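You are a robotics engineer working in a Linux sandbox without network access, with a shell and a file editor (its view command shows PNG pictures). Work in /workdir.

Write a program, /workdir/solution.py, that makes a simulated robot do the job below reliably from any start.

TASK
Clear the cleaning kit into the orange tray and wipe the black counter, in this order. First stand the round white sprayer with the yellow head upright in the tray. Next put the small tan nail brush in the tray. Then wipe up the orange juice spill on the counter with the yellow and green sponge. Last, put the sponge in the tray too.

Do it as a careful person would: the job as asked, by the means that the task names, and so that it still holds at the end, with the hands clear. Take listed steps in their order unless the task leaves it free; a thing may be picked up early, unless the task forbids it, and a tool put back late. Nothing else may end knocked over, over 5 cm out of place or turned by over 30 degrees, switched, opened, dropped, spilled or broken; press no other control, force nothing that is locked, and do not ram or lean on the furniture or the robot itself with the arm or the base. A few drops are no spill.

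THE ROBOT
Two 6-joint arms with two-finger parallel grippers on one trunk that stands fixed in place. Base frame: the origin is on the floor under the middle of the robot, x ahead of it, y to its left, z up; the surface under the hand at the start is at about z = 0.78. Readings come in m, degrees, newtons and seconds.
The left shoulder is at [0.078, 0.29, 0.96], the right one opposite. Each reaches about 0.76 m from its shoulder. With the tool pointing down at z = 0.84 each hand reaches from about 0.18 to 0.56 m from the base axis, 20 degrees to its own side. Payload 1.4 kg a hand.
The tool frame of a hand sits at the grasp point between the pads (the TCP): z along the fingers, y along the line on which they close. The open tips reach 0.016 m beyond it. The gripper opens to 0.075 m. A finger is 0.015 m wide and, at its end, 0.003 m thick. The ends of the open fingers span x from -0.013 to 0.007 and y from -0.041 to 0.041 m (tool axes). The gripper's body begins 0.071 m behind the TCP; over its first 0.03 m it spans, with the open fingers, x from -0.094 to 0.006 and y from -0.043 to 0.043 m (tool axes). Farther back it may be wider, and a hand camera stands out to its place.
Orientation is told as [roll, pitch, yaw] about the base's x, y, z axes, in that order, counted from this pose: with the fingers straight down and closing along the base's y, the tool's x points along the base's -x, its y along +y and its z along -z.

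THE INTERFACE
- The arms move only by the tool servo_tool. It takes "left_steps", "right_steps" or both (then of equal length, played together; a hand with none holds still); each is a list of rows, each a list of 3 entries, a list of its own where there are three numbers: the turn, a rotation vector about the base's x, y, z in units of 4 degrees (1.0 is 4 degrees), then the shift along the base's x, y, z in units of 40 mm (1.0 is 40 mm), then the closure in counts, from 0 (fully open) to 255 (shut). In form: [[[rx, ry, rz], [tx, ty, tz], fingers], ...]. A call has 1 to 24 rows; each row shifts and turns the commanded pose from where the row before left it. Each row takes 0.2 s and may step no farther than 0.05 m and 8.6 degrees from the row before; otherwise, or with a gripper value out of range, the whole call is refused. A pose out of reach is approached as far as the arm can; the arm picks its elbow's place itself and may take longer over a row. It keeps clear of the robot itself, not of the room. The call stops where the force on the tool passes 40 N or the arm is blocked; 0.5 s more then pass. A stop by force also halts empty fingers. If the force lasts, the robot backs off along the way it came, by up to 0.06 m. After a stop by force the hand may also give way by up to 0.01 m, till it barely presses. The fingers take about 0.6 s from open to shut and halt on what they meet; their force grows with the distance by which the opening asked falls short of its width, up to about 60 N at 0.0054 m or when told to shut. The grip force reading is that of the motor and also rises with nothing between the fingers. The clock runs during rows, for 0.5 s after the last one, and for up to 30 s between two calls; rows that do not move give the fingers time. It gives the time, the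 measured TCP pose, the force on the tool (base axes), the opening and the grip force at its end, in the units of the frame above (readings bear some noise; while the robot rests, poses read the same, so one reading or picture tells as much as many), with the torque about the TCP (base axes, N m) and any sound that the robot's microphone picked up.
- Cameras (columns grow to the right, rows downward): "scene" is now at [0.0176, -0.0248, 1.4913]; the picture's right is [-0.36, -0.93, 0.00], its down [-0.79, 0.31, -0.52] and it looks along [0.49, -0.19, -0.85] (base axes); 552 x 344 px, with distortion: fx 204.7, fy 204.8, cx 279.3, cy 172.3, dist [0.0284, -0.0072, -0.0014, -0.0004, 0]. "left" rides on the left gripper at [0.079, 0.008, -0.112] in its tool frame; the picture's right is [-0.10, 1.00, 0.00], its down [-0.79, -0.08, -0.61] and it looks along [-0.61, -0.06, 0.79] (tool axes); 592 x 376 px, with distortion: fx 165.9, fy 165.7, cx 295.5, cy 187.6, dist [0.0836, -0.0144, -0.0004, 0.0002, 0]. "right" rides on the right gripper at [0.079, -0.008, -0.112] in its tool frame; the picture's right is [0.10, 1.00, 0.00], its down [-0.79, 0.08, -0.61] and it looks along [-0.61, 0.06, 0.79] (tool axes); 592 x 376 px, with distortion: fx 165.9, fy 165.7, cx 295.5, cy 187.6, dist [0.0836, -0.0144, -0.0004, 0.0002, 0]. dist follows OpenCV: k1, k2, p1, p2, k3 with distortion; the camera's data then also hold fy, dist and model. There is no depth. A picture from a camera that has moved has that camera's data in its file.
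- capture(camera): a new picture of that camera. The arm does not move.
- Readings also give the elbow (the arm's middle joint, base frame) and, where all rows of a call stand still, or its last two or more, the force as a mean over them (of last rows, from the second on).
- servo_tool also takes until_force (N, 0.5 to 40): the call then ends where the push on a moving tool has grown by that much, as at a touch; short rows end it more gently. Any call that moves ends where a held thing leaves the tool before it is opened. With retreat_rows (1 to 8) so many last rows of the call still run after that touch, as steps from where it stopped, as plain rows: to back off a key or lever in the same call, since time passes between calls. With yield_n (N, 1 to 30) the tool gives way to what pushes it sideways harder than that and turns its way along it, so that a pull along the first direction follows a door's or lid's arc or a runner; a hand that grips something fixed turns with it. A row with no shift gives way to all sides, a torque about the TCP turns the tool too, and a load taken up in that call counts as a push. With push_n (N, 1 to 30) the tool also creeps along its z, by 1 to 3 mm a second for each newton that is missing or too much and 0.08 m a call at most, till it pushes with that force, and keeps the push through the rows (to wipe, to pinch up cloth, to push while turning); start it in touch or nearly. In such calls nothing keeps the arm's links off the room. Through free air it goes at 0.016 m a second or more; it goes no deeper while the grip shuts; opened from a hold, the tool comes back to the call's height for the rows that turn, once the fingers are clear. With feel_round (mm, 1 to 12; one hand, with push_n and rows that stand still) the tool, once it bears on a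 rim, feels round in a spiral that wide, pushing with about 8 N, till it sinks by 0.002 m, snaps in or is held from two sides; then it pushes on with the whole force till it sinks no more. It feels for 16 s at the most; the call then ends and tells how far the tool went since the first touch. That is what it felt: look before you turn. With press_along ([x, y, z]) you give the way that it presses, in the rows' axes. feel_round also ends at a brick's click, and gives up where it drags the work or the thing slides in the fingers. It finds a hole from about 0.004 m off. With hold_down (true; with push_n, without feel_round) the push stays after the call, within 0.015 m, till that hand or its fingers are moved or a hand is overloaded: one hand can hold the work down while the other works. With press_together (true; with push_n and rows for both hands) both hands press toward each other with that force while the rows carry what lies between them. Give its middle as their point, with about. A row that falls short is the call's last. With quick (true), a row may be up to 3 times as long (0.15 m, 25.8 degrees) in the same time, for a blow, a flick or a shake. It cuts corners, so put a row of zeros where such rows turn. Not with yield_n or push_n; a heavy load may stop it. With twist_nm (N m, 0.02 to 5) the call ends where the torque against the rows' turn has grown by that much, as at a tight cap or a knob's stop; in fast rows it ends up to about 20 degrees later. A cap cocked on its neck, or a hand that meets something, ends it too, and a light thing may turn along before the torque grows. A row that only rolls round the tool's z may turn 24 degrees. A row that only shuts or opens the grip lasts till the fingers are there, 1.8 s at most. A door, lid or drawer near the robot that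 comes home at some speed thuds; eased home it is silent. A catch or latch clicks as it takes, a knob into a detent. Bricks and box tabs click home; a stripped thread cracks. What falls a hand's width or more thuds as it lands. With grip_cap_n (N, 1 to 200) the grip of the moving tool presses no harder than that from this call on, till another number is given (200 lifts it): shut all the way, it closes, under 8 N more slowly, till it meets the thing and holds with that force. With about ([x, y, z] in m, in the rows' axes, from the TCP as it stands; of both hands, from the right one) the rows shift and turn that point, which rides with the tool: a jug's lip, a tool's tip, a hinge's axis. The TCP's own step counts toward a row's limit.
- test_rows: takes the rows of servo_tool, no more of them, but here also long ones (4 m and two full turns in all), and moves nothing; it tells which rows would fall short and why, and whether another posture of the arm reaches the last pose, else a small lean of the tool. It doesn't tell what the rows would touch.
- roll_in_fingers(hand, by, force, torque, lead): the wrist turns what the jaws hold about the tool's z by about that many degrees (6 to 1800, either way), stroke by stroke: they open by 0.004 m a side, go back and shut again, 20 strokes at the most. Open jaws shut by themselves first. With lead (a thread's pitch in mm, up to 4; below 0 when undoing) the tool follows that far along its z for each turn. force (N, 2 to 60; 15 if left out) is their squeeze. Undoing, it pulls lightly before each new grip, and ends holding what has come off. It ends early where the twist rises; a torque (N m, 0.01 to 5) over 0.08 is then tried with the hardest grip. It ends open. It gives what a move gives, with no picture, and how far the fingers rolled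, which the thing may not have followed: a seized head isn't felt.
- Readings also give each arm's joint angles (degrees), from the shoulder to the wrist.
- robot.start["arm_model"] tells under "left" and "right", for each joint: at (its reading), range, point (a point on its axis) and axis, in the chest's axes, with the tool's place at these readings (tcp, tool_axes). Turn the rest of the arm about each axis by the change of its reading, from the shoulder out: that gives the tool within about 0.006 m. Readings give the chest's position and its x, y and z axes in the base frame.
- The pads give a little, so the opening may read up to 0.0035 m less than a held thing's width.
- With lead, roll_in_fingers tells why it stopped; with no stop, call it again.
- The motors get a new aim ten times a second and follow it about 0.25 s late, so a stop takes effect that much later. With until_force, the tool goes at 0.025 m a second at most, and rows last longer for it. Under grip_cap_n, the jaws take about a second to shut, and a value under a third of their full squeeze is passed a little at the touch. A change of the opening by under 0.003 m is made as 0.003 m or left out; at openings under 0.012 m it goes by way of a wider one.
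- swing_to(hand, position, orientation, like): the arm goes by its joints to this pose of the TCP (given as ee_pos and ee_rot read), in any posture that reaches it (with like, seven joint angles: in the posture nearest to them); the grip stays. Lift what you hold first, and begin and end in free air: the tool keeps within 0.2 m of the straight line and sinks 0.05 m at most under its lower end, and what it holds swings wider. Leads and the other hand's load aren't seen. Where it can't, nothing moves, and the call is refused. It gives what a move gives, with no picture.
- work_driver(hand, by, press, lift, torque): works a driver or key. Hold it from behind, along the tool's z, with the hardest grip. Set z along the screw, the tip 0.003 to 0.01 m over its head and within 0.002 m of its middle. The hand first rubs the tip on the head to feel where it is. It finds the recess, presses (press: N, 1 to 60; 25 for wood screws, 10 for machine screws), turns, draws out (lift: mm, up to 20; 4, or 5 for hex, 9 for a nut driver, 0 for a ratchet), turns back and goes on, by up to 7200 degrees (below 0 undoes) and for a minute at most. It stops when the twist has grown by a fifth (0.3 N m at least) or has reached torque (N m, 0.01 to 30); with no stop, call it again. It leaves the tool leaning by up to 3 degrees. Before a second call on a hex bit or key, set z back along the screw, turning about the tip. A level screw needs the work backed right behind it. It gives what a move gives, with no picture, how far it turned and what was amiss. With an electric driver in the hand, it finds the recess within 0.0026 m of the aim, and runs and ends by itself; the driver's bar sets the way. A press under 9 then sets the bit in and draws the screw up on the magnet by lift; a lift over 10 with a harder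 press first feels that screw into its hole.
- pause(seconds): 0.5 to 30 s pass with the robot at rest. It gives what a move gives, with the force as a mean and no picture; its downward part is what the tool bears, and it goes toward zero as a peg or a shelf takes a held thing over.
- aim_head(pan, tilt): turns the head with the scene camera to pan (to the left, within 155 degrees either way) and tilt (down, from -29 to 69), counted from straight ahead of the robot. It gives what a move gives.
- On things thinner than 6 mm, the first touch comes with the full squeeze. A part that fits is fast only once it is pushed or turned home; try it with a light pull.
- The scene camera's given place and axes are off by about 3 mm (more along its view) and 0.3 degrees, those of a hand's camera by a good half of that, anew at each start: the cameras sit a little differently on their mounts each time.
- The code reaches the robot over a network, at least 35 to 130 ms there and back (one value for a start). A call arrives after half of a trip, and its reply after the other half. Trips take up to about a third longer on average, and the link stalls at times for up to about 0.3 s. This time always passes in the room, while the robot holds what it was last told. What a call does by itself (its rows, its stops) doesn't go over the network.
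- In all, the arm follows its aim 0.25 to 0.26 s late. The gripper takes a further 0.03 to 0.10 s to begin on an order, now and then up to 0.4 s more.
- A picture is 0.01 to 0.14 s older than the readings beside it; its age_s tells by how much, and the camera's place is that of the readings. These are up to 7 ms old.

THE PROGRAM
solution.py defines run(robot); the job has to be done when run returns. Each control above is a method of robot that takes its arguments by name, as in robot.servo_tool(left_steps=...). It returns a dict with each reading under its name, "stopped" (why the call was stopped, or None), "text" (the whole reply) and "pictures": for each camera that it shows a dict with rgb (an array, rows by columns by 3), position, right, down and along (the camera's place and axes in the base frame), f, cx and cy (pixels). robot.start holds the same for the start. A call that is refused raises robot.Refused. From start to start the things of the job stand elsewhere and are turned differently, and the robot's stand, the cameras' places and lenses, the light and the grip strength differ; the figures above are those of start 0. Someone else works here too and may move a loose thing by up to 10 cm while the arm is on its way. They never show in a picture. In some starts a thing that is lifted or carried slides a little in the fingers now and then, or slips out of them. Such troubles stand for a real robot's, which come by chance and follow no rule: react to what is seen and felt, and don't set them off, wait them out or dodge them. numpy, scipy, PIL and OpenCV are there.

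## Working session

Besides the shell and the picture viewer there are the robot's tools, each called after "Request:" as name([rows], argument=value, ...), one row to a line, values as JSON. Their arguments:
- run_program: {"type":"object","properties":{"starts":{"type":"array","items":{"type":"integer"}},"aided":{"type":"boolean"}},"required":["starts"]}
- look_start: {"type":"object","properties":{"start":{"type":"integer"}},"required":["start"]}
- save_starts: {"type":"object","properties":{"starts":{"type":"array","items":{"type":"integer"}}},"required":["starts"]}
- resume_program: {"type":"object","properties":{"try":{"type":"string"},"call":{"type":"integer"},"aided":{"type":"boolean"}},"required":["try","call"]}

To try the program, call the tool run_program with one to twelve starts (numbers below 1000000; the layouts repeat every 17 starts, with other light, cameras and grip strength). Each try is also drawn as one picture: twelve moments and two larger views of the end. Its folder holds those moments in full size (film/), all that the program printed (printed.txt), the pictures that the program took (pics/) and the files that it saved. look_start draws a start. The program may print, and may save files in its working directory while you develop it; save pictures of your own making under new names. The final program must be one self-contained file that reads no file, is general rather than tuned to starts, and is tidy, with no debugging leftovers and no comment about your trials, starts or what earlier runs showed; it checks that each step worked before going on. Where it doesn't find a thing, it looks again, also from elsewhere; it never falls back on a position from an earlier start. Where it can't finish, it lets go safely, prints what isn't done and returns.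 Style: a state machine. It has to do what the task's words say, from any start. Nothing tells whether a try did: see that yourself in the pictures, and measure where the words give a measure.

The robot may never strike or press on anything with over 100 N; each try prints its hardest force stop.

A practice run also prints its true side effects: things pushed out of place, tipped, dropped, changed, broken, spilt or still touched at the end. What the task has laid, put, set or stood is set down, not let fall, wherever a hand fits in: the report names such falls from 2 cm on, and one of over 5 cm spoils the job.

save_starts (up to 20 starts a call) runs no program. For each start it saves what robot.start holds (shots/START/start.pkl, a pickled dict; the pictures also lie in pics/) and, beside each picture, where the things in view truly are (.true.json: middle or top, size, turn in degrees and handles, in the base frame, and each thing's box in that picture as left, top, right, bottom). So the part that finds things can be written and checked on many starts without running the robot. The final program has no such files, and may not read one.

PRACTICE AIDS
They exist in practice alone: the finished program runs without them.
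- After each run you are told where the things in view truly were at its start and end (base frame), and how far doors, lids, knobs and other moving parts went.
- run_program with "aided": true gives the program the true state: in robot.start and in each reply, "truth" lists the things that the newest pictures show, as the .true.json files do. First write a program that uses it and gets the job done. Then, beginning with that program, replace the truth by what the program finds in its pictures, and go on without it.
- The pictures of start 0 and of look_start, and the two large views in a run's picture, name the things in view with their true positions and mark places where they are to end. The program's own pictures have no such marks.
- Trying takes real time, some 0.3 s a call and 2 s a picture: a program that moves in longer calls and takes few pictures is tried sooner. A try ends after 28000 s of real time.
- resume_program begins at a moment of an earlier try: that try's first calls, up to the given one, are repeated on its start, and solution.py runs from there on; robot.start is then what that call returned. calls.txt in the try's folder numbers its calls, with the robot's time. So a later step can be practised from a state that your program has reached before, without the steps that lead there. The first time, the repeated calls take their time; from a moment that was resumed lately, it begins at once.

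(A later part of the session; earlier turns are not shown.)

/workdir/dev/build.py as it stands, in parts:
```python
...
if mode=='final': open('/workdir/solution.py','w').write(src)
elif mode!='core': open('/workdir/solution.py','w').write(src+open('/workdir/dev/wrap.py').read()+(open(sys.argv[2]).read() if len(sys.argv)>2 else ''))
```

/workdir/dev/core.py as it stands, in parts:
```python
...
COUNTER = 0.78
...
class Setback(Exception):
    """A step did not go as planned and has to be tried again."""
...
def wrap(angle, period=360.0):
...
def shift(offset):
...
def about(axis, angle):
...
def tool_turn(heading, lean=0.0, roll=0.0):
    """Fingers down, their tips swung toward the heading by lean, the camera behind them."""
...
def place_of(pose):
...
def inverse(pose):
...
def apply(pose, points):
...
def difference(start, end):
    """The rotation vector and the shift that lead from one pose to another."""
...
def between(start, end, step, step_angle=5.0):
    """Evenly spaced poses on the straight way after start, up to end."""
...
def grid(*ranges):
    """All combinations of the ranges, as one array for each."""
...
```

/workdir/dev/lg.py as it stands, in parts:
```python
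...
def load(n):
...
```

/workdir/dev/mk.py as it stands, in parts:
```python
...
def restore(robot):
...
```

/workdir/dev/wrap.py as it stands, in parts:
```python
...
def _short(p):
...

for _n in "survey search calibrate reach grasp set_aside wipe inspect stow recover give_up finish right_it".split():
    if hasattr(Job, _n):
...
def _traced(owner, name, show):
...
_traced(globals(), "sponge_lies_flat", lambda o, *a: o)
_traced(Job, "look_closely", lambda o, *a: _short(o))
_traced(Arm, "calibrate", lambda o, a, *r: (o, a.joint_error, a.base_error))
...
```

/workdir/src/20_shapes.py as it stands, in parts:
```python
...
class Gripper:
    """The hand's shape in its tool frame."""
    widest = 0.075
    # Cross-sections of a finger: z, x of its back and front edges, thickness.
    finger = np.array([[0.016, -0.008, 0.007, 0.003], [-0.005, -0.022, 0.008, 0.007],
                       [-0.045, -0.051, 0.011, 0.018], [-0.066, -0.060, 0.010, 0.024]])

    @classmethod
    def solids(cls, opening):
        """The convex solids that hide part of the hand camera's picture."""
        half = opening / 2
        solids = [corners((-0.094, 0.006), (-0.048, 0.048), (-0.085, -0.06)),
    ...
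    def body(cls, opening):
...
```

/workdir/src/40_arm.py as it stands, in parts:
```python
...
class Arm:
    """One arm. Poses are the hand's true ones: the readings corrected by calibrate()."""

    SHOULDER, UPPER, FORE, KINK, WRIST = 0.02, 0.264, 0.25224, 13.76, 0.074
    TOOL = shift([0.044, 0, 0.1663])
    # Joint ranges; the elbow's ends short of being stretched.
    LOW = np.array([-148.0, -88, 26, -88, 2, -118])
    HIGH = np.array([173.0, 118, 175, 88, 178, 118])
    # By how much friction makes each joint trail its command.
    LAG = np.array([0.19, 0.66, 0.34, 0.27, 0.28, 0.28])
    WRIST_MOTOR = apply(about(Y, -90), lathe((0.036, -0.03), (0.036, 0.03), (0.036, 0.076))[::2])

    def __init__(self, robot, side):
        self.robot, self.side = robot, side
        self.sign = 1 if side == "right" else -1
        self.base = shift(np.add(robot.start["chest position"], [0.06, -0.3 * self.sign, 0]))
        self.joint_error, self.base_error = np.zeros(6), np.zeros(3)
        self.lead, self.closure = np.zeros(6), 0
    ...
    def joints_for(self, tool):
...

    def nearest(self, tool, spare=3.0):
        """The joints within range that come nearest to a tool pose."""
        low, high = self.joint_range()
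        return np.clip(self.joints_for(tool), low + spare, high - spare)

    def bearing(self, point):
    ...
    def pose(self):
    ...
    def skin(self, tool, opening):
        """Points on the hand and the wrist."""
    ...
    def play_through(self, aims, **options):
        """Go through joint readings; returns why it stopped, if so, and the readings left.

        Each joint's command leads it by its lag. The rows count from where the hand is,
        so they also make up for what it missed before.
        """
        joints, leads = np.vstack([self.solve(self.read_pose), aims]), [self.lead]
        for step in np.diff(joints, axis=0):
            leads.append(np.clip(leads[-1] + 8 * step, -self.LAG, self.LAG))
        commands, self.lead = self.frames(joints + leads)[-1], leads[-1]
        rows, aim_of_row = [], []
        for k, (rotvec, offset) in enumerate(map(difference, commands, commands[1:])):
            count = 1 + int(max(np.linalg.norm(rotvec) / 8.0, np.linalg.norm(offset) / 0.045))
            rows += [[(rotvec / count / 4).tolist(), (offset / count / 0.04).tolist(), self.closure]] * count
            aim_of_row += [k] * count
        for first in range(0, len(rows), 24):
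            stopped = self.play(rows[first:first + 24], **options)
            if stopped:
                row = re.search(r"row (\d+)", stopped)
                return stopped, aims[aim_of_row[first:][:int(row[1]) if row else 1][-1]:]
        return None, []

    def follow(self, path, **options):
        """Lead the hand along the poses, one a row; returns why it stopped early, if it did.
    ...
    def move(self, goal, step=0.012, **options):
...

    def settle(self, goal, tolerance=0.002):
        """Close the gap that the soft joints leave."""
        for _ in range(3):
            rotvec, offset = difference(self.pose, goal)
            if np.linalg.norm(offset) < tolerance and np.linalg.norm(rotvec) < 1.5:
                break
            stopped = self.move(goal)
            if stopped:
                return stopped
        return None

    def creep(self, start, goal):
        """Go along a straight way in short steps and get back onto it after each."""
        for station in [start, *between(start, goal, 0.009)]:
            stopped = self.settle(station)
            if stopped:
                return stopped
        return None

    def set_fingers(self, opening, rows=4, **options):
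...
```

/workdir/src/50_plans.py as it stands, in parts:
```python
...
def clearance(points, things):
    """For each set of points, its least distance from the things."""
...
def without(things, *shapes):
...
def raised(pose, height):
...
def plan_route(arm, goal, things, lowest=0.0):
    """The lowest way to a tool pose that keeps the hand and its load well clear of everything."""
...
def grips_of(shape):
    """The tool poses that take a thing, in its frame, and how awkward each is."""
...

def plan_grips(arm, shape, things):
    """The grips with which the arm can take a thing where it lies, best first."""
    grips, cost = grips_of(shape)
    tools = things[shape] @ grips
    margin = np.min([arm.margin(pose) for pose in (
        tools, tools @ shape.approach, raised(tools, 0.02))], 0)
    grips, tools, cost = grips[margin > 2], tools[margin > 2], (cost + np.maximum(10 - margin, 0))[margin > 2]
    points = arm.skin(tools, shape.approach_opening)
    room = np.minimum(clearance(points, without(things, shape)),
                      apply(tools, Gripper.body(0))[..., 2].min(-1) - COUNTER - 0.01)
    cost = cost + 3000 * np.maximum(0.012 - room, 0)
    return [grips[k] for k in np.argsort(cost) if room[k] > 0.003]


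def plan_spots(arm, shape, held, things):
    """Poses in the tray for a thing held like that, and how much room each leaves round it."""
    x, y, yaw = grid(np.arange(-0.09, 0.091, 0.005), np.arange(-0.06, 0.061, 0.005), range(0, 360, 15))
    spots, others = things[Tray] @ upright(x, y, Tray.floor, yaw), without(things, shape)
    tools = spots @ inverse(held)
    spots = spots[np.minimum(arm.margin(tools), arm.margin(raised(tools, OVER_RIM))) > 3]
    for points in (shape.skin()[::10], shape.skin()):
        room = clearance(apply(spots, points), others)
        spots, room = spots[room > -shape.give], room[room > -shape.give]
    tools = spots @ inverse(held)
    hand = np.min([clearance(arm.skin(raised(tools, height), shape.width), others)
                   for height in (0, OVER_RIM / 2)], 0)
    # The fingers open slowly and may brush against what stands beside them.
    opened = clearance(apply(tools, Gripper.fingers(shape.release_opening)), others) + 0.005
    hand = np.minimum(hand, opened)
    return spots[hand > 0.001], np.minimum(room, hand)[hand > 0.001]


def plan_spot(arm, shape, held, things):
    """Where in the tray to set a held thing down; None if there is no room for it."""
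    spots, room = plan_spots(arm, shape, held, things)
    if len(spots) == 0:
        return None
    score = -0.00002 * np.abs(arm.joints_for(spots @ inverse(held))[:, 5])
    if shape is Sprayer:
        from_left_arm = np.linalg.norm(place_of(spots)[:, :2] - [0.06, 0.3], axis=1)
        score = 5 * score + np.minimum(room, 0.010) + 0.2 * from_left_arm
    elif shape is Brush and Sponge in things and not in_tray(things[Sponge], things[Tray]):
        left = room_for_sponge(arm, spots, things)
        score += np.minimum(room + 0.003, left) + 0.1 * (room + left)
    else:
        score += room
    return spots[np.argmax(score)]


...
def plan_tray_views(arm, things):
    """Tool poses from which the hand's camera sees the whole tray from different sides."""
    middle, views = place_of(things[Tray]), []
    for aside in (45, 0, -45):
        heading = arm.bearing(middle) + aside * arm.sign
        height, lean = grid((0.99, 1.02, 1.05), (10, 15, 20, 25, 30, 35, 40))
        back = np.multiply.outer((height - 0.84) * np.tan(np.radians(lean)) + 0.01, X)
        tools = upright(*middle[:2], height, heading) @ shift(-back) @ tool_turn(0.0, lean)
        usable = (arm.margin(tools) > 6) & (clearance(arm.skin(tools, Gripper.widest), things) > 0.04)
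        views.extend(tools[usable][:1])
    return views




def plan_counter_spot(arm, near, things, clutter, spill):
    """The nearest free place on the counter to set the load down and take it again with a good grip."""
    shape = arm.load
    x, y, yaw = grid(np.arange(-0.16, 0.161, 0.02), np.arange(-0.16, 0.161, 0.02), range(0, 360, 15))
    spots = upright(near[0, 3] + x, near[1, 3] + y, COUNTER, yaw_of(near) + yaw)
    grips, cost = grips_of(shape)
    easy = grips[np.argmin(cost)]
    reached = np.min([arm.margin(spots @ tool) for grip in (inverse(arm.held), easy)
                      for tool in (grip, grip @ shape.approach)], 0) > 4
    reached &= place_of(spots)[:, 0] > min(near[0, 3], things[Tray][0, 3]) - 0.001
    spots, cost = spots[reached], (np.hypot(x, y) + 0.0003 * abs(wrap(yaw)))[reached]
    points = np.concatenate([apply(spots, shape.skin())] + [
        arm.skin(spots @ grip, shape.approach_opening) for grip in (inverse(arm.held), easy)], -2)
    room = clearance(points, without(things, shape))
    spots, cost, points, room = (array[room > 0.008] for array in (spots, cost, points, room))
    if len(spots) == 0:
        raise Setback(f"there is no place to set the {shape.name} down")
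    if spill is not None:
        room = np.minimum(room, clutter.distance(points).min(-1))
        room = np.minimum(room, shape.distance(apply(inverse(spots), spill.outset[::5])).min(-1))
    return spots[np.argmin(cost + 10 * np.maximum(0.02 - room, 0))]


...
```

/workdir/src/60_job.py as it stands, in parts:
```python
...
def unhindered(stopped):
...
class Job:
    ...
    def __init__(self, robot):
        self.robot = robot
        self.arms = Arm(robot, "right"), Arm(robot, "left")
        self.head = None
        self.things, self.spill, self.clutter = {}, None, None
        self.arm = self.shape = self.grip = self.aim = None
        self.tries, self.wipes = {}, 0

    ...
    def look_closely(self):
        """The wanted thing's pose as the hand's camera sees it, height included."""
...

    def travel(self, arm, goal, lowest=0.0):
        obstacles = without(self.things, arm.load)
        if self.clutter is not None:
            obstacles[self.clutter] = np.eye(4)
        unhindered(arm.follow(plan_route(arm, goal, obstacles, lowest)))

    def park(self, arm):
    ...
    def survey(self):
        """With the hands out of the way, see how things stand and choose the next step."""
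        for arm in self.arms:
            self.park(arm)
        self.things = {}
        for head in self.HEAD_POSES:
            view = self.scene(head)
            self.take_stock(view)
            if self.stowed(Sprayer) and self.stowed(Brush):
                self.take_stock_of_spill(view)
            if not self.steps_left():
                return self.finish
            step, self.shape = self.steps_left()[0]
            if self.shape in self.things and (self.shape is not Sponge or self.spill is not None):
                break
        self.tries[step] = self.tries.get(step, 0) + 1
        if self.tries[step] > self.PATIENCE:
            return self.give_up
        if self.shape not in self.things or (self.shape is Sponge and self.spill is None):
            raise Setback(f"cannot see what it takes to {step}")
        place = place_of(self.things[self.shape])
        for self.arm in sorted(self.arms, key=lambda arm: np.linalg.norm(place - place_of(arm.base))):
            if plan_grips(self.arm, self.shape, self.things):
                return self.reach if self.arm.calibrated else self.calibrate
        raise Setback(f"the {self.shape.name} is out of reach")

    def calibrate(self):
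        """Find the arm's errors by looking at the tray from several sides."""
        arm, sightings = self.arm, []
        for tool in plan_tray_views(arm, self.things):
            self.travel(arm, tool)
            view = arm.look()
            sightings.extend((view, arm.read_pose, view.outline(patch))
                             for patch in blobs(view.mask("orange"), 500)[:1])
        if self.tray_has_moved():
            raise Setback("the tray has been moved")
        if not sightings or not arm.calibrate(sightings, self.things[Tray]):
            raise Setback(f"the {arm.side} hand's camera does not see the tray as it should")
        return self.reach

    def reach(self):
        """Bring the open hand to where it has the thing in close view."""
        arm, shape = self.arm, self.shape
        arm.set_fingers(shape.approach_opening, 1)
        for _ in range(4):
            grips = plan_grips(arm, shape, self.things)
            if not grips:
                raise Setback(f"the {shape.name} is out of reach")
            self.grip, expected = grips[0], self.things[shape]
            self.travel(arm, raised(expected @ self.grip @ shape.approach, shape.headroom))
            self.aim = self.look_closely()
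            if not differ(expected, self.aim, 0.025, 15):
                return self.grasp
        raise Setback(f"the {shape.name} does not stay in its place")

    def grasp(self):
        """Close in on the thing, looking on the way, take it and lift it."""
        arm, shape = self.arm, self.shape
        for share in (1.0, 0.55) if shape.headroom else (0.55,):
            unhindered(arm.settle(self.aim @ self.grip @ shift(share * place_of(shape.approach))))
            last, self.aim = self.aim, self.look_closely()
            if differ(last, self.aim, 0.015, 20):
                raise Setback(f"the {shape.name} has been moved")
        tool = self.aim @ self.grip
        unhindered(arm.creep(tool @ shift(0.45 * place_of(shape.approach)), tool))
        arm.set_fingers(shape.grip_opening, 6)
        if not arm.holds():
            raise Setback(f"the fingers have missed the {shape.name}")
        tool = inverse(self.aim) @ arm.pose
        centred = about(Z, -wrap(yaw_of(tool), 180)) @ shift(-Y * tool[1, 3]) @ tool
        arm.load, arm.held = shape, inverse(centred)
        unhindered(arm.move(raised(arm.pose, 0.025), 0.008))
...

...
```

```bash
cd /workdir; python3 - <<'E'
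import sys,re; sys.path.insert(0,'dev')
from lg import *
import json
for d in sorted(glob.glob('/workdir/runs/01[348]_*')):
    log=pickle.load(open(d+'/log.pkl','rb'))
    H=[kw['held'] for n,kw,r in log if n=='capture' and kw.get('load')=='Sprayer']
    dd=[difference(inverse(H[0]),inverse(h)) for h in H[1:]]
    snaps=[s for e in log for s in e[1].get('states',[])]
    mv={}
    for k in('Tray','Sprayer','Brush','Sponge'):
        P=[]
        for n,s in snaps:
            if s['shape']==k and n in('stow','wipe','set_aside'): break
            if k in s['things']: P.append(place_of(s['things'][k])[:2])
        if P: mv[k[:3]]=int(1000*np.linalg.norm(np.array(P)-P[0],axis=1).max())
    print(d[-11:],mv,'held',['%.0f/%.0f'%(np.linalg.norm(a),1000*np.linalg.norm(b)) for a,b in dd],'left',sum('left the tool' in str(r.get('stopped')) for n,kw,r in log))
E
```

```text
/013_start0 {'Tra': 0, 'Spr': 1, 'Bru': 5, 'Spo': 6} held ['1/2', '2/3', '2/3'] left 2
/013_start1 {'Tra': 0, 'Spr': 1, 'Bru': 5, 'Spo': 8} held ['1/3', '2/5', '3/2'] left 1
/013_start2 {'Tra': 0, 'Spr': 1, 'Bru': 86, 'Spo': 5} held ['1/2', '1/2', '1/2'] left 3
/013_start3 {'Tra': 0, 'Spr': 2, 'Bru': 9, 'Spo': 5} held ['1/3', '1/2', '2/5'] left 3
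/013_start4 {'Tra': 0, 'Spr': 3, 'Bru': 95, 'Spo': 8} held ['0/2', '1/2', '2/4'] left 0
/013_start5 {'Tra': 3, 'Spr': 8, 'Bru': 100, 'Spo': 9} held ['1/2', '1/4', '2/3'] left 0
014_start10 {'Tra': 0, 'Spr': 2, 'Bru': 3, 'Spo': 8} held ['1/3', '2/3', '2/4'] left 0
014_start11 {'Tra': 0, 'Spr': 0, 'Bru': 7, 'Spo': 6} held ['1/2', '1/1', '2/2'] left 0
014_start12 {'Tra': 0, 'Spr': 2, 'Bru': 4, 'Spo': 6} held ['1/2', '1/3', '3/6'] left 1
014_start13 {'Tra': 0, 'Spr': 0, 'Bru': 0, 'Spo': 0} held [] left 0
014_start14 {'Tra': 0, 'Spr': 1, 'Bru': 57, 'Spo': 12} held ['2/3', '1/2', '3/3'] left 0
014_start15 {'Tra': 0, 'Spr': 6, 'Bru': 9, 'Spo': 14} held ['1/1', '1/3', '2/2'] left 0
014_start16 {'Tra': 0, 'Spr': 6, 'Bru': 1, 'Spo': 7} held ['1/2', '1/2', '2/3'] left 1
/014_start2 {'Tra': 0, 'Spr': 1, 'Bru': 1, 'Spo': 20} held ['1/3', '0/1', '1/2'] left 1
/014_start3 {'Tra': 0, 'Spr': 2, 'Bru': 9, 'Spo': 5} held ['1/2', '1/4', '2/3'] left 1
/014_start6 {'Tra': 0, 'Spr': 3, 'Bru': 6, 'Spo': 13} held ['1/2', '1/2', '2/2'] left 0
018_start13 {'Tra': 0, 'Spr': 1, 'Bru': 81, 'Spo': 6} held ['2/2', '1/2', '2/1'] left 0
018_start19 {'Tra': 0, 'Spr': 3, 'Bru': 6, 'Spo': 9} held ['1/2', '2/1', '2/3'] left 0
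/018_start2 {'Tra': 0, 'Spr': 2, 'Bru': 1, 'Spo': 7} held ['1/4', '1/4', '1/1'] left 0
/018_start6 {'Tra': 0, 'Spr': 2, 'Bru': 100, 'Spo': 12} held ['1/2', '2/2', '3/2'] left 1
```

```bash
cd /workdir; python3 - <<'E'
s=open('src/40_arm.py').read()
s=s.replace("LAG = np.array([0.19, 0.66, 0.34, 0.27, 0.28, 0.28])","LAG = np.array([0.17, 0.6, 0.3, 0.24, 0.25, 0.25])")
s=s.replace('''    def nearest(self, tool, spare=3.0):''','''    def strain(self, tool):
        """By how much the elbow is too straight at a tool pose to guide the hand precisely."""
        return np.maximum(54 - self.joints_for(tool)[..., 2] + self.joint_error[2], 0)

    def nearest(self, tool, spare=3.0):''')
s=s.replace('''        for step in np.diff(joints, axis=0):
            leads.append(np.clip(leads[-1] + 8 * step, -self.LAG, self.LAG))
''','''        for aim, step in zip(aims, np.diff(joints, axis=0)):
            gain = np.interp(aim[2], (32, 48), (0, 7))   # a straight elbow's lag is erratic
            leads.append(np.clip(leads[-1] + gain * step, -self.LAG, self.LAG))
''')
old=s[s.index('    def settle('):s.index('    def creep(')]
s=s.replace(old,'''    def settle(self, goal):
        """Close the gap that the soft joints leave, above all in the way that the fingers close."""
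        for _ in range(3):
            rotvec, offset = difference(np.eye(4), inverse(goal) @ self.pose)
            if np.all(np.abs(offset) < (0.004, 0.002, 0.003)) and np.linalg.norm(rotvec) < 2:
                break
            stopped = self.move(goal)
            if stopped:
                return stopped
        return None

''')
open('src/40_arm.py','w').write(s)

s=open('src/20_shapes.py').read()
s=s.replace("    widest = 0.075\n","    widest, for_nudging = 0.075, 0.015\n")
open('src/20_shapes.py','w').write(s)

s=open('src/50_plans.py').read()
old=s[s.index('def plan_grips('):s.index('def plan_spots(')]
s=s.replace(old,'''def is_unsure(arm, pose, grip):
    """Whether a grip on a block at that pose is likely to miss it or to tip it."""
    return arm.strain(pose @ grip) > 10 or abs(grip[1, 2]) > np.sin(np.radians(7))


def plan_grips(arm, shape, things):
    """The grips with which the arm can take a thing where it lies, best first."""
    grips, cost = grips_of(shape)
    tools = things[shape] @ grips
    margin = np.min([arm.margin(pose) for pose in (
        tools, tools @ shape.approach, raised(tools, 0.02))], 0)
    cost = cost + np.maximum(10 - margin, 0) + 1.5 * arm.strain(tools)
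    grips, tools, cost = grips[margin > 2], tools[margin > 2], cost[margin > 2]
    points = arm.skin(tools, shape.approach_opening)
    room = np.minimum(clearance(points, without(things, shape)),
                      apply(tools, Gripper.body(0))[..., 2].min(-1) - COUNTER - 0.01)
    cost = cost + 3000 * np.maximum(0.012 - room, 0)
    return [grips[k] for k in np.argsort(cost) if room[k] > 0.003]


def plan_nudge(arm, shape, pose, obstacles):
    """Two tool poses between which the fingertips draw the nearer end of a block toward the arm."""
    way = -about(Z, arm.bearing(place_of(pose)))[:3, 0]
    along, across = (way @ pose[:3, :2])
    contact = apply(pose, np.array([[0.026 * np.sign(along), -shape.size[1] / 2 * np.sign(across), 0.011]]))[0]
    aside, lean, run_up = grid(range(-45, 46, 15), range(0, 55, 5), (0.02, 0.03, 0.04, 0.05))
    touch = shift(contact) @ tool_turn(arm.bearing(contact) + aside, lean) @ shift([0, 0, -0.016])
    starts, ends = shift(-np.outer(run_up, way)) @ touch, shift(0.035 * way) @ touch
    margin = np.min([arm.margin(tool) for tool in (starts, ends, starts @ shape.approach)], 0)
    room = np.minimum(clearance(arm.skin(starts, Gripper.for_nudging), obstacles),
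                      clearance(arm.skin(ends, Gripper.for_nudging), without(obstacles, shape)))
    cost = lean + 0.5 * abs(aside) + 300 * run_up + arm.strain(starts) + 3000 * np.maximum(0.01 - room, 0)
    usable = np.flatnonzero((margin > 3) & (room > 0.002))
    if len(usable) == 0:
        raise Setback(f"the fingers cannot get behind the {shape.name}")
    best = usable[np.argmin(cost[usable])]
    return starts[best], ends[best]


''')
s=s.replace('''    spots, cost = spots[reached], (np.hypot(x, y) + 0.0003 * abs(wrap(yaw)))[reached]
''','''    cost = np.hypot(x, y) + 0.0003 * abs(wrap(yaw)) + 0.01 * arm.strain(spots @ easy)
    spots, cost = spots[reached], cost[reached]
''')
s=s.replace('''    score = -0.00002 * np.abs(arm.joints_for(spots @ inverse(held))[:, 5])
''','''    tools = spots @ inverse(held)
    score = -0.00002 * np.abs(arm.joints_for(tools)[:, 5]) - 0.0002 * arm.strain(tools)
''')
s=s.replace("    return views\n\n\n\n\n","    return views\n\n\n")
open('src/50_plans.py','w').write(s)

s=open('src/60_job.py').read()
s=s.replace('''    def travel(self, arm, goal, lowest=0.0):
        obstacles = without(self.things, arm.load)
        if self.clutter is not None:
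            obstacles[self.clutter] = np.eye(4)
        unhindered(arm.follow(plan_route(arm, goal, obstacles, lowest)))
''','''    def obstacles(self):
        return self.things if self.clutter is None else {**self.things, self.clutter: np.eye(4)}

    def travel(self, arm, goal, lowest=0.0):
        unhindered(arm.follow(plan_route(arm, goal, without(self.obstacles(), arm.load), lowest)))
''')
old=s[s.index('        place = place_of(self.things[self.shape])'):s.index('    def calibrate(self)')]
s=s.replace(old,'''        place = place_of(self.things[self.shape])
        self.arm = min(self.arms, key=lambda arm: (
            not plan_grips(arm, self.shape, self.things), np.linalg.norm(place - place_of(arm.base))))
        return self.reach if self.arm.calibrated else self.calibrate

''')
s=s.replace('''            grips = plan_grips(arm, shape, self.things)
            if not grips:
                raise Setback(f"the {shape.name} is out of reach")
            self.grip, expected = grips[0], self.things[shape]
''','''            grips, expected = plan_grips(arm, shape, self.things), self.things[shape]
            if shape is not Sprayer and (not grips or self.nudges < 3 and is_unsure(arm, expected, grips[0])):
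                return self.nudge
            if not grips:
                raise Setback(f"the {shape.name} is out of reach")
            self.grip = grips[0]
''')
s=s.replace('''    def grasp(self):''','''    def nudge(self):
        """Push a block with the fingertips to where it is easier to take."""
        arm, shape = self.arm, self.shape
        self.nudges += 1
        arm.set_fingers(Gripper.for_nudging)
        self.travel(arm, plan_nudge(arm, shape, self.things[shape], self.obstacles())[0] @ shape.approach)
        start, end = plan_nudge(arm, shape, self.look_closely(), self.obstacles())
        unhindered(arm.move(start @ shape.approach) or arm.move(start, 0.008) or arm.move(end, 0.006))
        clear = between(end, start, 0.015)[0]
        unhindered(arm.move(clear) or arm.move(raised(clear, 0.06)))
        del self.things[shape]
        return self.survey

    def grasp(self):''')
s=s.replace("self.tries, self.wipes = {}, 0","self.tries, self.wipes, self.nudges = {}, 0, 0")
open('src/60_job.py','w').write(s)
s=open('dev/wrap.py').read()
s=s.replace("survey search calibrate","survey search nudge calibrate")
s=s.replace('''_traced(Job, "look_closely"''','''_traced(globals(), "plan_nudge", lambda o, *a: [_short(p) for p in o])
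_traced(Job, "look_closely"''')
open('dev/wrap.py','w').write(s)
E
python3 dev/build.py core; python3 dev/t36.py
cat > dev/x_state.py <<'E'

@_wrapped
def run(robot):
    J, state = restore(robot)
    state, n = getattr(J, state), 0
    while state is not None:
        try:
            state = state()
        except (Setback, robot.Refused) as e:
            print("Setback", state.__name__, e); n += 1
            state = J.recover if n < 8 else J.give_up
E
python3 dev/mk.py 018_19 81 dev/x_state.py | cut -c1-300
```

```text
 0 r 0.612 off -24 lean  45 roll   0 q3  56 m 30 | lean  40 roll   0 q3  56 m 30 | lean  35 roll   0 q3  55 m 29 | brush q3 105 spr  77
 1 r 0.561 off -10 lean  30 roll   0 q3  57 m 31 | lean  25 roll   0 q3  54 m 28 | lean  20 roll   0 q3  52 m 26 | brush q3 128 spr  73
 2 r 0.573 off  78 lean  25 roll  14 q3  39 m 13 | lean  20 roll  14 q3  51 m 25 | lean  20 roll  11 q3  54 m 28 | brush q3 120 spr  77
 3 r 0.509 off  72 lean  35 roll   0 q3  53 m 25 | lean  20 roll   0 q3  54 m 27 | lean  20 roll   0 q3  64 m 32 | brush q3 145 spr 103
 4 r 0.619 off -13 lean  45 roll   0 q3  58 m 32 | lean  40 roll   0 q3  57 m 31 | lean  35 roll   0 q3  55 m 29 | brush q3 134 spr  73
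 5 r 0.568 off -34 lean  35 roll   0 q3  55 m 29 | lean  30 roll   0 q3  55 m 29 | lean  25 roll   0 q3  55 m 29 | brush q3 128 spr  90
 6 r 0.516 off -69 lean  35 roll   0 q3  52 m 26 | lean  25 roll   0 q3  55 m 29 | lean  20 roll   0 q3  61 m 32 | brush q3 144 spr  90
 7 r 0.490 off  -8 lean  20 roll   0 q3  71 m 45 | lean  20 roll   0 q3  79 m 53 | lean  20 roll   0 q3  85 m 56 | brush q3 153 spr 102
 8 r 0.549 off  41 lean  30 roll   0 q3  52 m 26 | lean  25 roll   0 q3  52 m 26 | lean  20 roll   0 q3  52 m 26 | brush q3 144 spr 102
 9 r 0.507 off   1 lean  20 roll   0 q3  63 m 37 | lean  20 roll   0 q3  72 m 46 | lean  20 roll   0 q3  79 m 53 | brush q3 145 spr 103
10 r 0.656 off  22 lean  50 roll   0 q3  39 m 13 | lean  45 roll   0 q3  39 m 13 | lean  45 roll   0 q3  52 m 26 | brush q3 124 spr  77
11 r 0.519 off  17 lean  20 roll   0 q3  55 m 29 | lean  20 roll   0 q3  65 m 39 | lean  20 roll   0 q3  73 m 47 | brush q3 141 spr  88
12 r 0.538 off  12 lean  25 roll   0 q3  58 m 32 | lean  20 roll   0 q3  55 m 29 | lean  20 roll   0 q3  64 m 38 | brush q3 129 spr  88
13 r 0.559 off   6 lean  30 roll   0 q3  58 m 32 | lean  25 roll   0 q3  56 m 30 | lean  20 roll   0 q3  53 m 27 | brush q3 126 spr  73
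14 r 0.503 off  49 lean  20 roll   0 q3  57 m 31 | lean  20 roll   0 q3  66 m 40 | lean  20 roll   0 q3  74 m 44 | brush q3 149 spr 102
15 r 0.539 off  21 lean  25 roll   0 q3  55 m 29 | lean  20 roll   0 q3  53 m 27 | lean  20 roll   0 q3  63 m 37 | brush q3 135 spr  88
16 r 0.583 off  15 lean  35 roll   0 q3  55 m 29 | lean  30 roll   0 q3  53 m 27 | lean  30 roll   0 q3  63 m 37 | brush q3 127 spr  77
state reach [(0, 'survey'), (4, 'calibrate'), (11, 'reach'), (14, 'grasp'), (30, 'stow'), (40, 'survey'), (42, 'calibrate'), (49, 'reach'), (52, 'grasp'), (66, 'stow'), (79, 'survey'), (81, 'reach'), (84, 'grasp'), (105, 'recover'), (107, 'survey'), (117, 'recover'), (117, 'survey'), (127, 'recover'
```

```bash
cd /workdir; ls; wc -l src/*; cat src/60_job.py
```

```text
dev
pics
runs
shots
solution.py
src
start0
viz
  162 src/10_geometry.py
  130 src/20_shapes.py
  399 src/30_vision.py
  219 src/40_arm.py
  259 src/50_plans.py
  331 src/60_job.py
 1500 total


# ---------------------------------------------------------------- the job

def unhindered(stopped):
    if stopped:
        raise Setback(stopped)


class Job:
    """The state machine: each state is a method that returns the next one.

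    survey -> calibrate -> reach -> grasp -> stow -> survey, for each thing in turn. With the sponge,
    wipe and inspect come before stow. A setback leads to recover, and from there back to survey.
    """

    HEAD_POSES = ((0, 55), (25, 55), (-25, 55), (0, 42), (0, 66))
    PATIENCE = 7   # tries at one step

    def __init__(self, robot):
        self.robot = robot
        self.arms = Arm(robot, "right"), Arm(robot, "left")
        self.head = None
        self.things, self.spill, self.clutter = {}, None, None
        self.arm = self.shape = self.grip = self.aim = None
        self.tries, self.wipes, self.nudges = {}, 0, 0

    def run(self):
        state, setbacks = self.survey, 0
        while state is not None:
            try:
                state = state()
            except (Setback, self.robot.Refused) as setback:
                print(f"Setback in {state.__name__}: {setback}")
                setbacks += 1
                state = self.recover if setbacks < 4 * self.PATIENCE else self.give_up

    # What is known.

    def stowed(self, shape):
        return shape in self.things and in_tray(self.things[shape], self.things[Tray])

    def wiped(self):
        return self.spill is not None and len(self.spill.juice) == 0

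    def steps_left(self):
        """The steps that are not done, in their order, each with the thing that it takes."""
        steps = (("stand the sprayer in the tray", Sprayer, self.stowed(Sprayer)),
                 ("put the nail brush in the tray", Brush, self.stowed(Brush)),
                 ("wipe up the juice", Sponge, self.wiped()),
                 ("put the sponge in the tray", Sponge, self.stowed(Sponge)))
        return [(words, shape) for words, shape, done in steps if not done]

    def note(self, shape, pose):
        inside = shape is not Tray and in_tray(pose, self.things[Tray])
        self.things[shape] = standing(pose, COUNTER + Tray.floor * inside)

    # Looking.

    def scene(self, head=HEAD_POSES[0]):
        if head != self.head:
            self.robot.aim_head(pan=head[0], tilt=head[1])
            self.head = head
        return View(self.robot.capture(camera="scene")["pictures"]["scene"])

    def take_stock(self, view):
        """Add what a view shows to the things that are known."""
        for shape in (Tray, Sprayer, Brush, Sponge):
            if shape not in self.things and (shape is Tray or Tray in self.things):
                pose = find_tray(view) if shape is Tray else find_thing(view, shape, self.things[Tray])
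                if pose is not None:
                    self.note(shape, pose)

    def take_stock_of_spill(self, view):
        if self.spill is None:
            self.spill = Spill.find(view, self.things)
            if self.spill is not None:
                self.clutter = Clutter(view, self.things, self.spill)
        elif self.stowed(Sponge):
            self.spill.look_again(view, self.things, self.clutter)

    def look_closely(self):
        """The wanted thing's pose as the hand's camera sees it, height included."""
        view, shape, last = self.arm.look(), self.shape, self.things[self.shape]
        pose = find_thing(view, shape, self.things[Tray], last)
        if pose is None:
            raise Setback(f"the {shape.name} is not where it was")
        pose = pose if shape is Sprayer else aligned(pose, last)
        self.note(shape, pose)
        return standing(pose, pose[2, 3])

    def check_load(self):
        """See that the hand still holds its load, and how; returns the hand's view."""
        arm = self.arm
        if not arm.holds():
            raise Setback(f"the {arm.load.name} is not in the hand")
        view = arm.look()
        held = find_held(view, arm.load, arm.pose, arm.held) if arm.load is Sprayer else None
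        if held is not None:
            arm.held = held
        return view

    def tray_has_moved(self):
        """Look at the tray past the arm; if it has been moved, what is in it has moved along."""
        last = self.things[Tray]
        tray = find_tray(self.scene(), last)
        if tray is None or not differ(last, aligned(tray, last), 0.012, 4):
            return False
        for shape in [Tray] + [shape for shape in (Sprayer, Brush, Sponge) if self.stowed(shape)]:
            self.things[shape] = aligned(tray, last) @ inverse(last) @ self.things[shape]
        return True

    # Moving.

    def obstacles(self):
        return self.things if self.clutter is None else {**self.things, self.clutter: np.eye(4)}

    def travel(self, arm, goal, lowest=0.0):
        unhindered(arm.follow(plan_route(arm, goal, without(self.obstacles(), arm.load), lowest)))

    def park(self, arm):
        goal = shift([0.25, -0.46 * arm.sign, 1.03]) @ tool_turn(-40.0 * arm.sign, 12.0)
        if np.linalg.norm(place_of(goal - arm.pose)) > 0.05:
            self.travel(arm, goal, 0.0 if Sprayer in self.things else 1.04)

    def set_down(self, spot):
        """From above a spot, lower the load onto it, let go and draw the hand back."""
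        arm, shape = self.arm, self.arm.load
        for height in (0.025, 0.012):
            unhindered(arm.move(raised(spot @ inverse(arm.held), height), 0.008))
            self.check_load()
        unhindered(arm.settle(raised(spot @ inverse(arm.held), 0.012)))
        unhindered(arm.move(raised(spot @ inverse(arm.held), -0.005), 0.004))
        rest, arm.load, self.things[shape] = arm.pose, None, spot
        if shape is Sponge:
            self.shed_sponge(rest)
        else:
            arm.set_fingers(shape.release_opening)
        unhindered(arm.move(rest @ shape.approach))

    def shed_sponge(self, rest):
        """Open the fingers and see that the sponge stays behind, as it may cling to one of them."""
        arm, spot = self.arm, self.things[Sponge]
        for _ in range(3):
            arm.set_fingers(Sponge.size[1])
            arm.set_fingers(Sponge.release_opening, 2)
            unhindered(arm.move(rest @ shift(0.8 * place_of(Sponge.approach))))
            if sponge_lies_flat(arm.look(), spot):
                return
            unhindered(arm.move(rest))
            arm.set_fingers(0.8 * Sponge.size[1])
        raise Setback("the sponge clings to the fingers")

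    # The states.

    def survey(self):
        """With the hands out of the way, see how things stand and choose the next step."""
        for arm in self.arms:
            self.park(arm)
        self.things = {}
        for head in self.HEAD_POSES:
            view = self.scene(head)
            self.take_stock(view)
            if self.stowed(Sprayer) and self.stowed(Brush):
                self.take_stock_of_spill(view)
            if not self.steps_left():
                return self.finish
            step, self.shape = self.steps_left()[0]
            if self.shape in self.things and (self.shape is not Sponge or self.spill is not None):
                break
        self.tries[step] = self.tries.get(step, 0) + 1
        if self.tries[step] > self.PATIENCE:
            return self.give_up
        if self.shape not in self.things or (self.shape is Sponge and self.spill is None):
            raise Setback(f"cannot see what it takes to {step}")
        place = place_of(self.things[self.shape])
        self.arm = min(self.arms, key=lambda arm: (
            not plan_grips(arm, self.shape, self.things), np.linalg.norm(place - place_of(arm.base))))
        return self.reach if self.arm.calibrated else self.calibrate

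    def calibrate(self):
        """Find the arm's errors by looking at the tray from several sides."""
        arm, sightings = self.arm, []
        for tool in plan_tray_views(arm, self.things):
            self.travel(arm, tool)
            view = arm.look()
            sightings.extend((view, arm.read_pose, view.outline(patch))
                             for patch in blobs(view.mask("orange"), 500)[:1])
        if self.tray_has_moved():
            raise Setback("the tray has been moved")
        if not sightings or not arm.calibrate(sightings, self.things[Tray]):
            raise Setback(f"the {arm.side} hand's camera does not see the tray as it should")
        return self.reach

    def reach(self):
        """Bring the open hand to where it has the thing in close view."""
        arm, shape = self.arm, self.shape
        arm.set_fingers(shape.approach_opening, 1)
        for _ in range(4):
            grips, expected = plan_grips(arm, shape, self.things), self.things[shape]
            if shape is not Sprayer and (not grips or self.nudges < 3 and is_unsure(arm, expected, grips[0])):
                return self.nudge
            if not grips:
                raise Setback(f"the {shape.name} is out of reach")
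            self.grip = grips[0]
            self.travel(arm, raised(expected @ self.grip @ shape.approach, shape.headroom))
            self.aim = self.look_closely()
            if not differ(expected, self.aim, 0.025, 15):
                return self.grasp
        raise Setback(f"the {shape.name} does not stay in its place")

    def nudge(self):
        """Push a block with the fingertips to where it is easier to take."""
        arm, shape = self.arm, self.shape
        self.nudges += 1
        arm.set_fingers(Gripper.for_nudging)
        self.travel(arm, plan_nudge(arm, shape, self.things[shape], self.obstacles())[0] @ shape.approach)
        start, end = plan_nudge(arm, shape, self.look_closely(), self.obstacles())
        unhindered(arm.move(start @ shape.approach) or arm.move(start, 0.008) or arm.move(end, 0.006))
        clear = between(end, start, 0.015)[0]
        unhindered(arm.move(clear) or arm.move(raised(clear, 0.06)))
        del self.things[shape]
        return self.survey

    def grasp(self):
        """Close in on the thing, looking on the way, take it and lift it."""
        arm, shape = self.arm, self.shape
        for share in (1.0, 0.55) if shape.headroom else (0.55,):
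            unhindered(arm.settle(self.aim @ self.grip @ shift(share * place_of(shape.approach))))
            last, self.aim = self.aim, self.look_closely()
            if differ(last, self.aim, 0.015, 20):
                raise Setback(f"the {shape.name} has been moved")
        tool = self.aim @ self.grip
        unhindered(arm.creep(tool @ shift(0.45 * place_of(shape.approach)), tool))
        arm.set_fingers(shape.grip_opening, 6)
        if not arm.holds():
            raise Setback(f"the fingers have missed the {shape.name}")
        tool = inverse(self.aim) @ arm.pose
        centred = about(Z, -wrap(yaw_of(tool), 180)) @ shift(-Y * tool[1, 3]) @ tool
        arm.load, arm.held = shape, inverse(centred)
        unhindered(arm.move(raised(arm.pose, 0.025), 0.008))
        self.check_load()
        if shape is not Sponge:
            return self.stow
        if is_awkward(self.grip):
            return self.set_aside
        return self.stow if self.wiped() else self.wipe

    def set_aside(self):
        """Set the load down on the counter, where it can be taken with a better grip."""
        arm = self.arm
        spot = plan_counter_spot(arm, self.aim, self.things, self.clutter, self.spill)
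        self.travel(arm, raised(spot @ inverse(arm.held), 0.03))
        self.set_down(spot)
        return self.survey

    def wipe(self):
        """Rub the sponge to and fro over the juice, harder each time that some is left."""
        arm, depth = self.arm, 0.008 + 0.003 * min(self.wipes, 3)
        self.wipes += 1
        strokes = plan_strokes(arm, self.spill.juice, self.things, self.clutter)
        if not strokes:
            raise Setback("the sponge cannot get at the juice")
        for ends in strokes:
            near, far = sorted(ends @ inverse(arm.held), key=lambda end: np.linalg.norm(place_of(end - arm.pose)))
            start = between(near, far, 0.02)[0]
            self.travel(arm, raised(start, 0.025))
            path = [arm.pose]
            for station in (start, far, near, between(near, far, 0.06)[0]):
                path.extend(between(path[-1], raised(station, -depth), 0.015))
            path.extend(between(path[-1], raised(path[-1], 0.03 + depth), 0.01))
            unhindered(arm.follow(path[1:]))
            self.check_load()
        return self.inspect

    def inspect(self):
        """Hold the sponge aside and see whether any juice is left."""
        arm, eye = self.arm, place_of(self.scene().pose)
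        self.travel(arm, plan_lookout(arm, eye, self.spill, self.things, self.clutter))
        self.spill.look_again(self.scene(), {**self.things, Sponge: arm.pose @ arm.held}, self.clutter)
        return self.stow if self.wiped() or self.wipes >= self.PATIENCE else self.wipe

    def stow(self):
        """Carry the load to a free spot in the tray and set it down there."""
        arm, shape = self.arm, self.arm.load
        for _ in range(4):
            held, spot = arm.held, plan_spot(arm, shape, arm.held, self.things)
            if spot is None:
                raise Setback(f"held like this, the {shape.name} finds no room in the tray")
            self.travel(arm, raised(spot @ inverse(held), OVER_RIM))
            self.check_load()
            if not self.tray_has_moved() and not differ(inverse(held), inverse(arm.held), 0.008, 6):
                self.set_down(spot)
                return self.survey
        raise Setback(f"the {shape.name} does not stay as it is held")

    def recover(self):
        """Get the hand free and empty."""
        arm = self.arm
        if arm is None:
            return self.survey
        if arm.load and arm.holds():
            return self.set_aside
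        self.things.pop(arm.load, None)
        arm.load = None
        if arm.pose[2, 3] < 1.0:
            arm.set_fingers(self.shape.release_opening)
            arm.move(arm.pose_for(arm.nearest(arm.pose @ self.shape.approach)))
        return self.survey

    def give_up(self):
        """Lower what is still held till it rests, let go, and tell what is not done."""
        for arm in self.arms:
            try:
                if arm.load and arm.holds():
                    underside = apply(arm.pose @ arm.held, arm.load.skin())[:, 2].min()
                    arm.move(raised(arm.pose, COUNTER - underside), until_force=8)
                    arm.set_fingers(arm.load.release_opening)
                    arm.move(arm.pose @ arm.load.approach)
                arm.load = None
                self.park(arm)
            except (Setback, self.robot.Refused) as setback:
                print(f"The {arm.side} hand stays where it is: {setback}")
        print("Not done:", "; ".join(words for words, _ in self.steps_left()))

    def finish(self):
        print("Done: the counter is wiped and the kit is in the tray.")


def run(robot):
    Job(robot).run()
```

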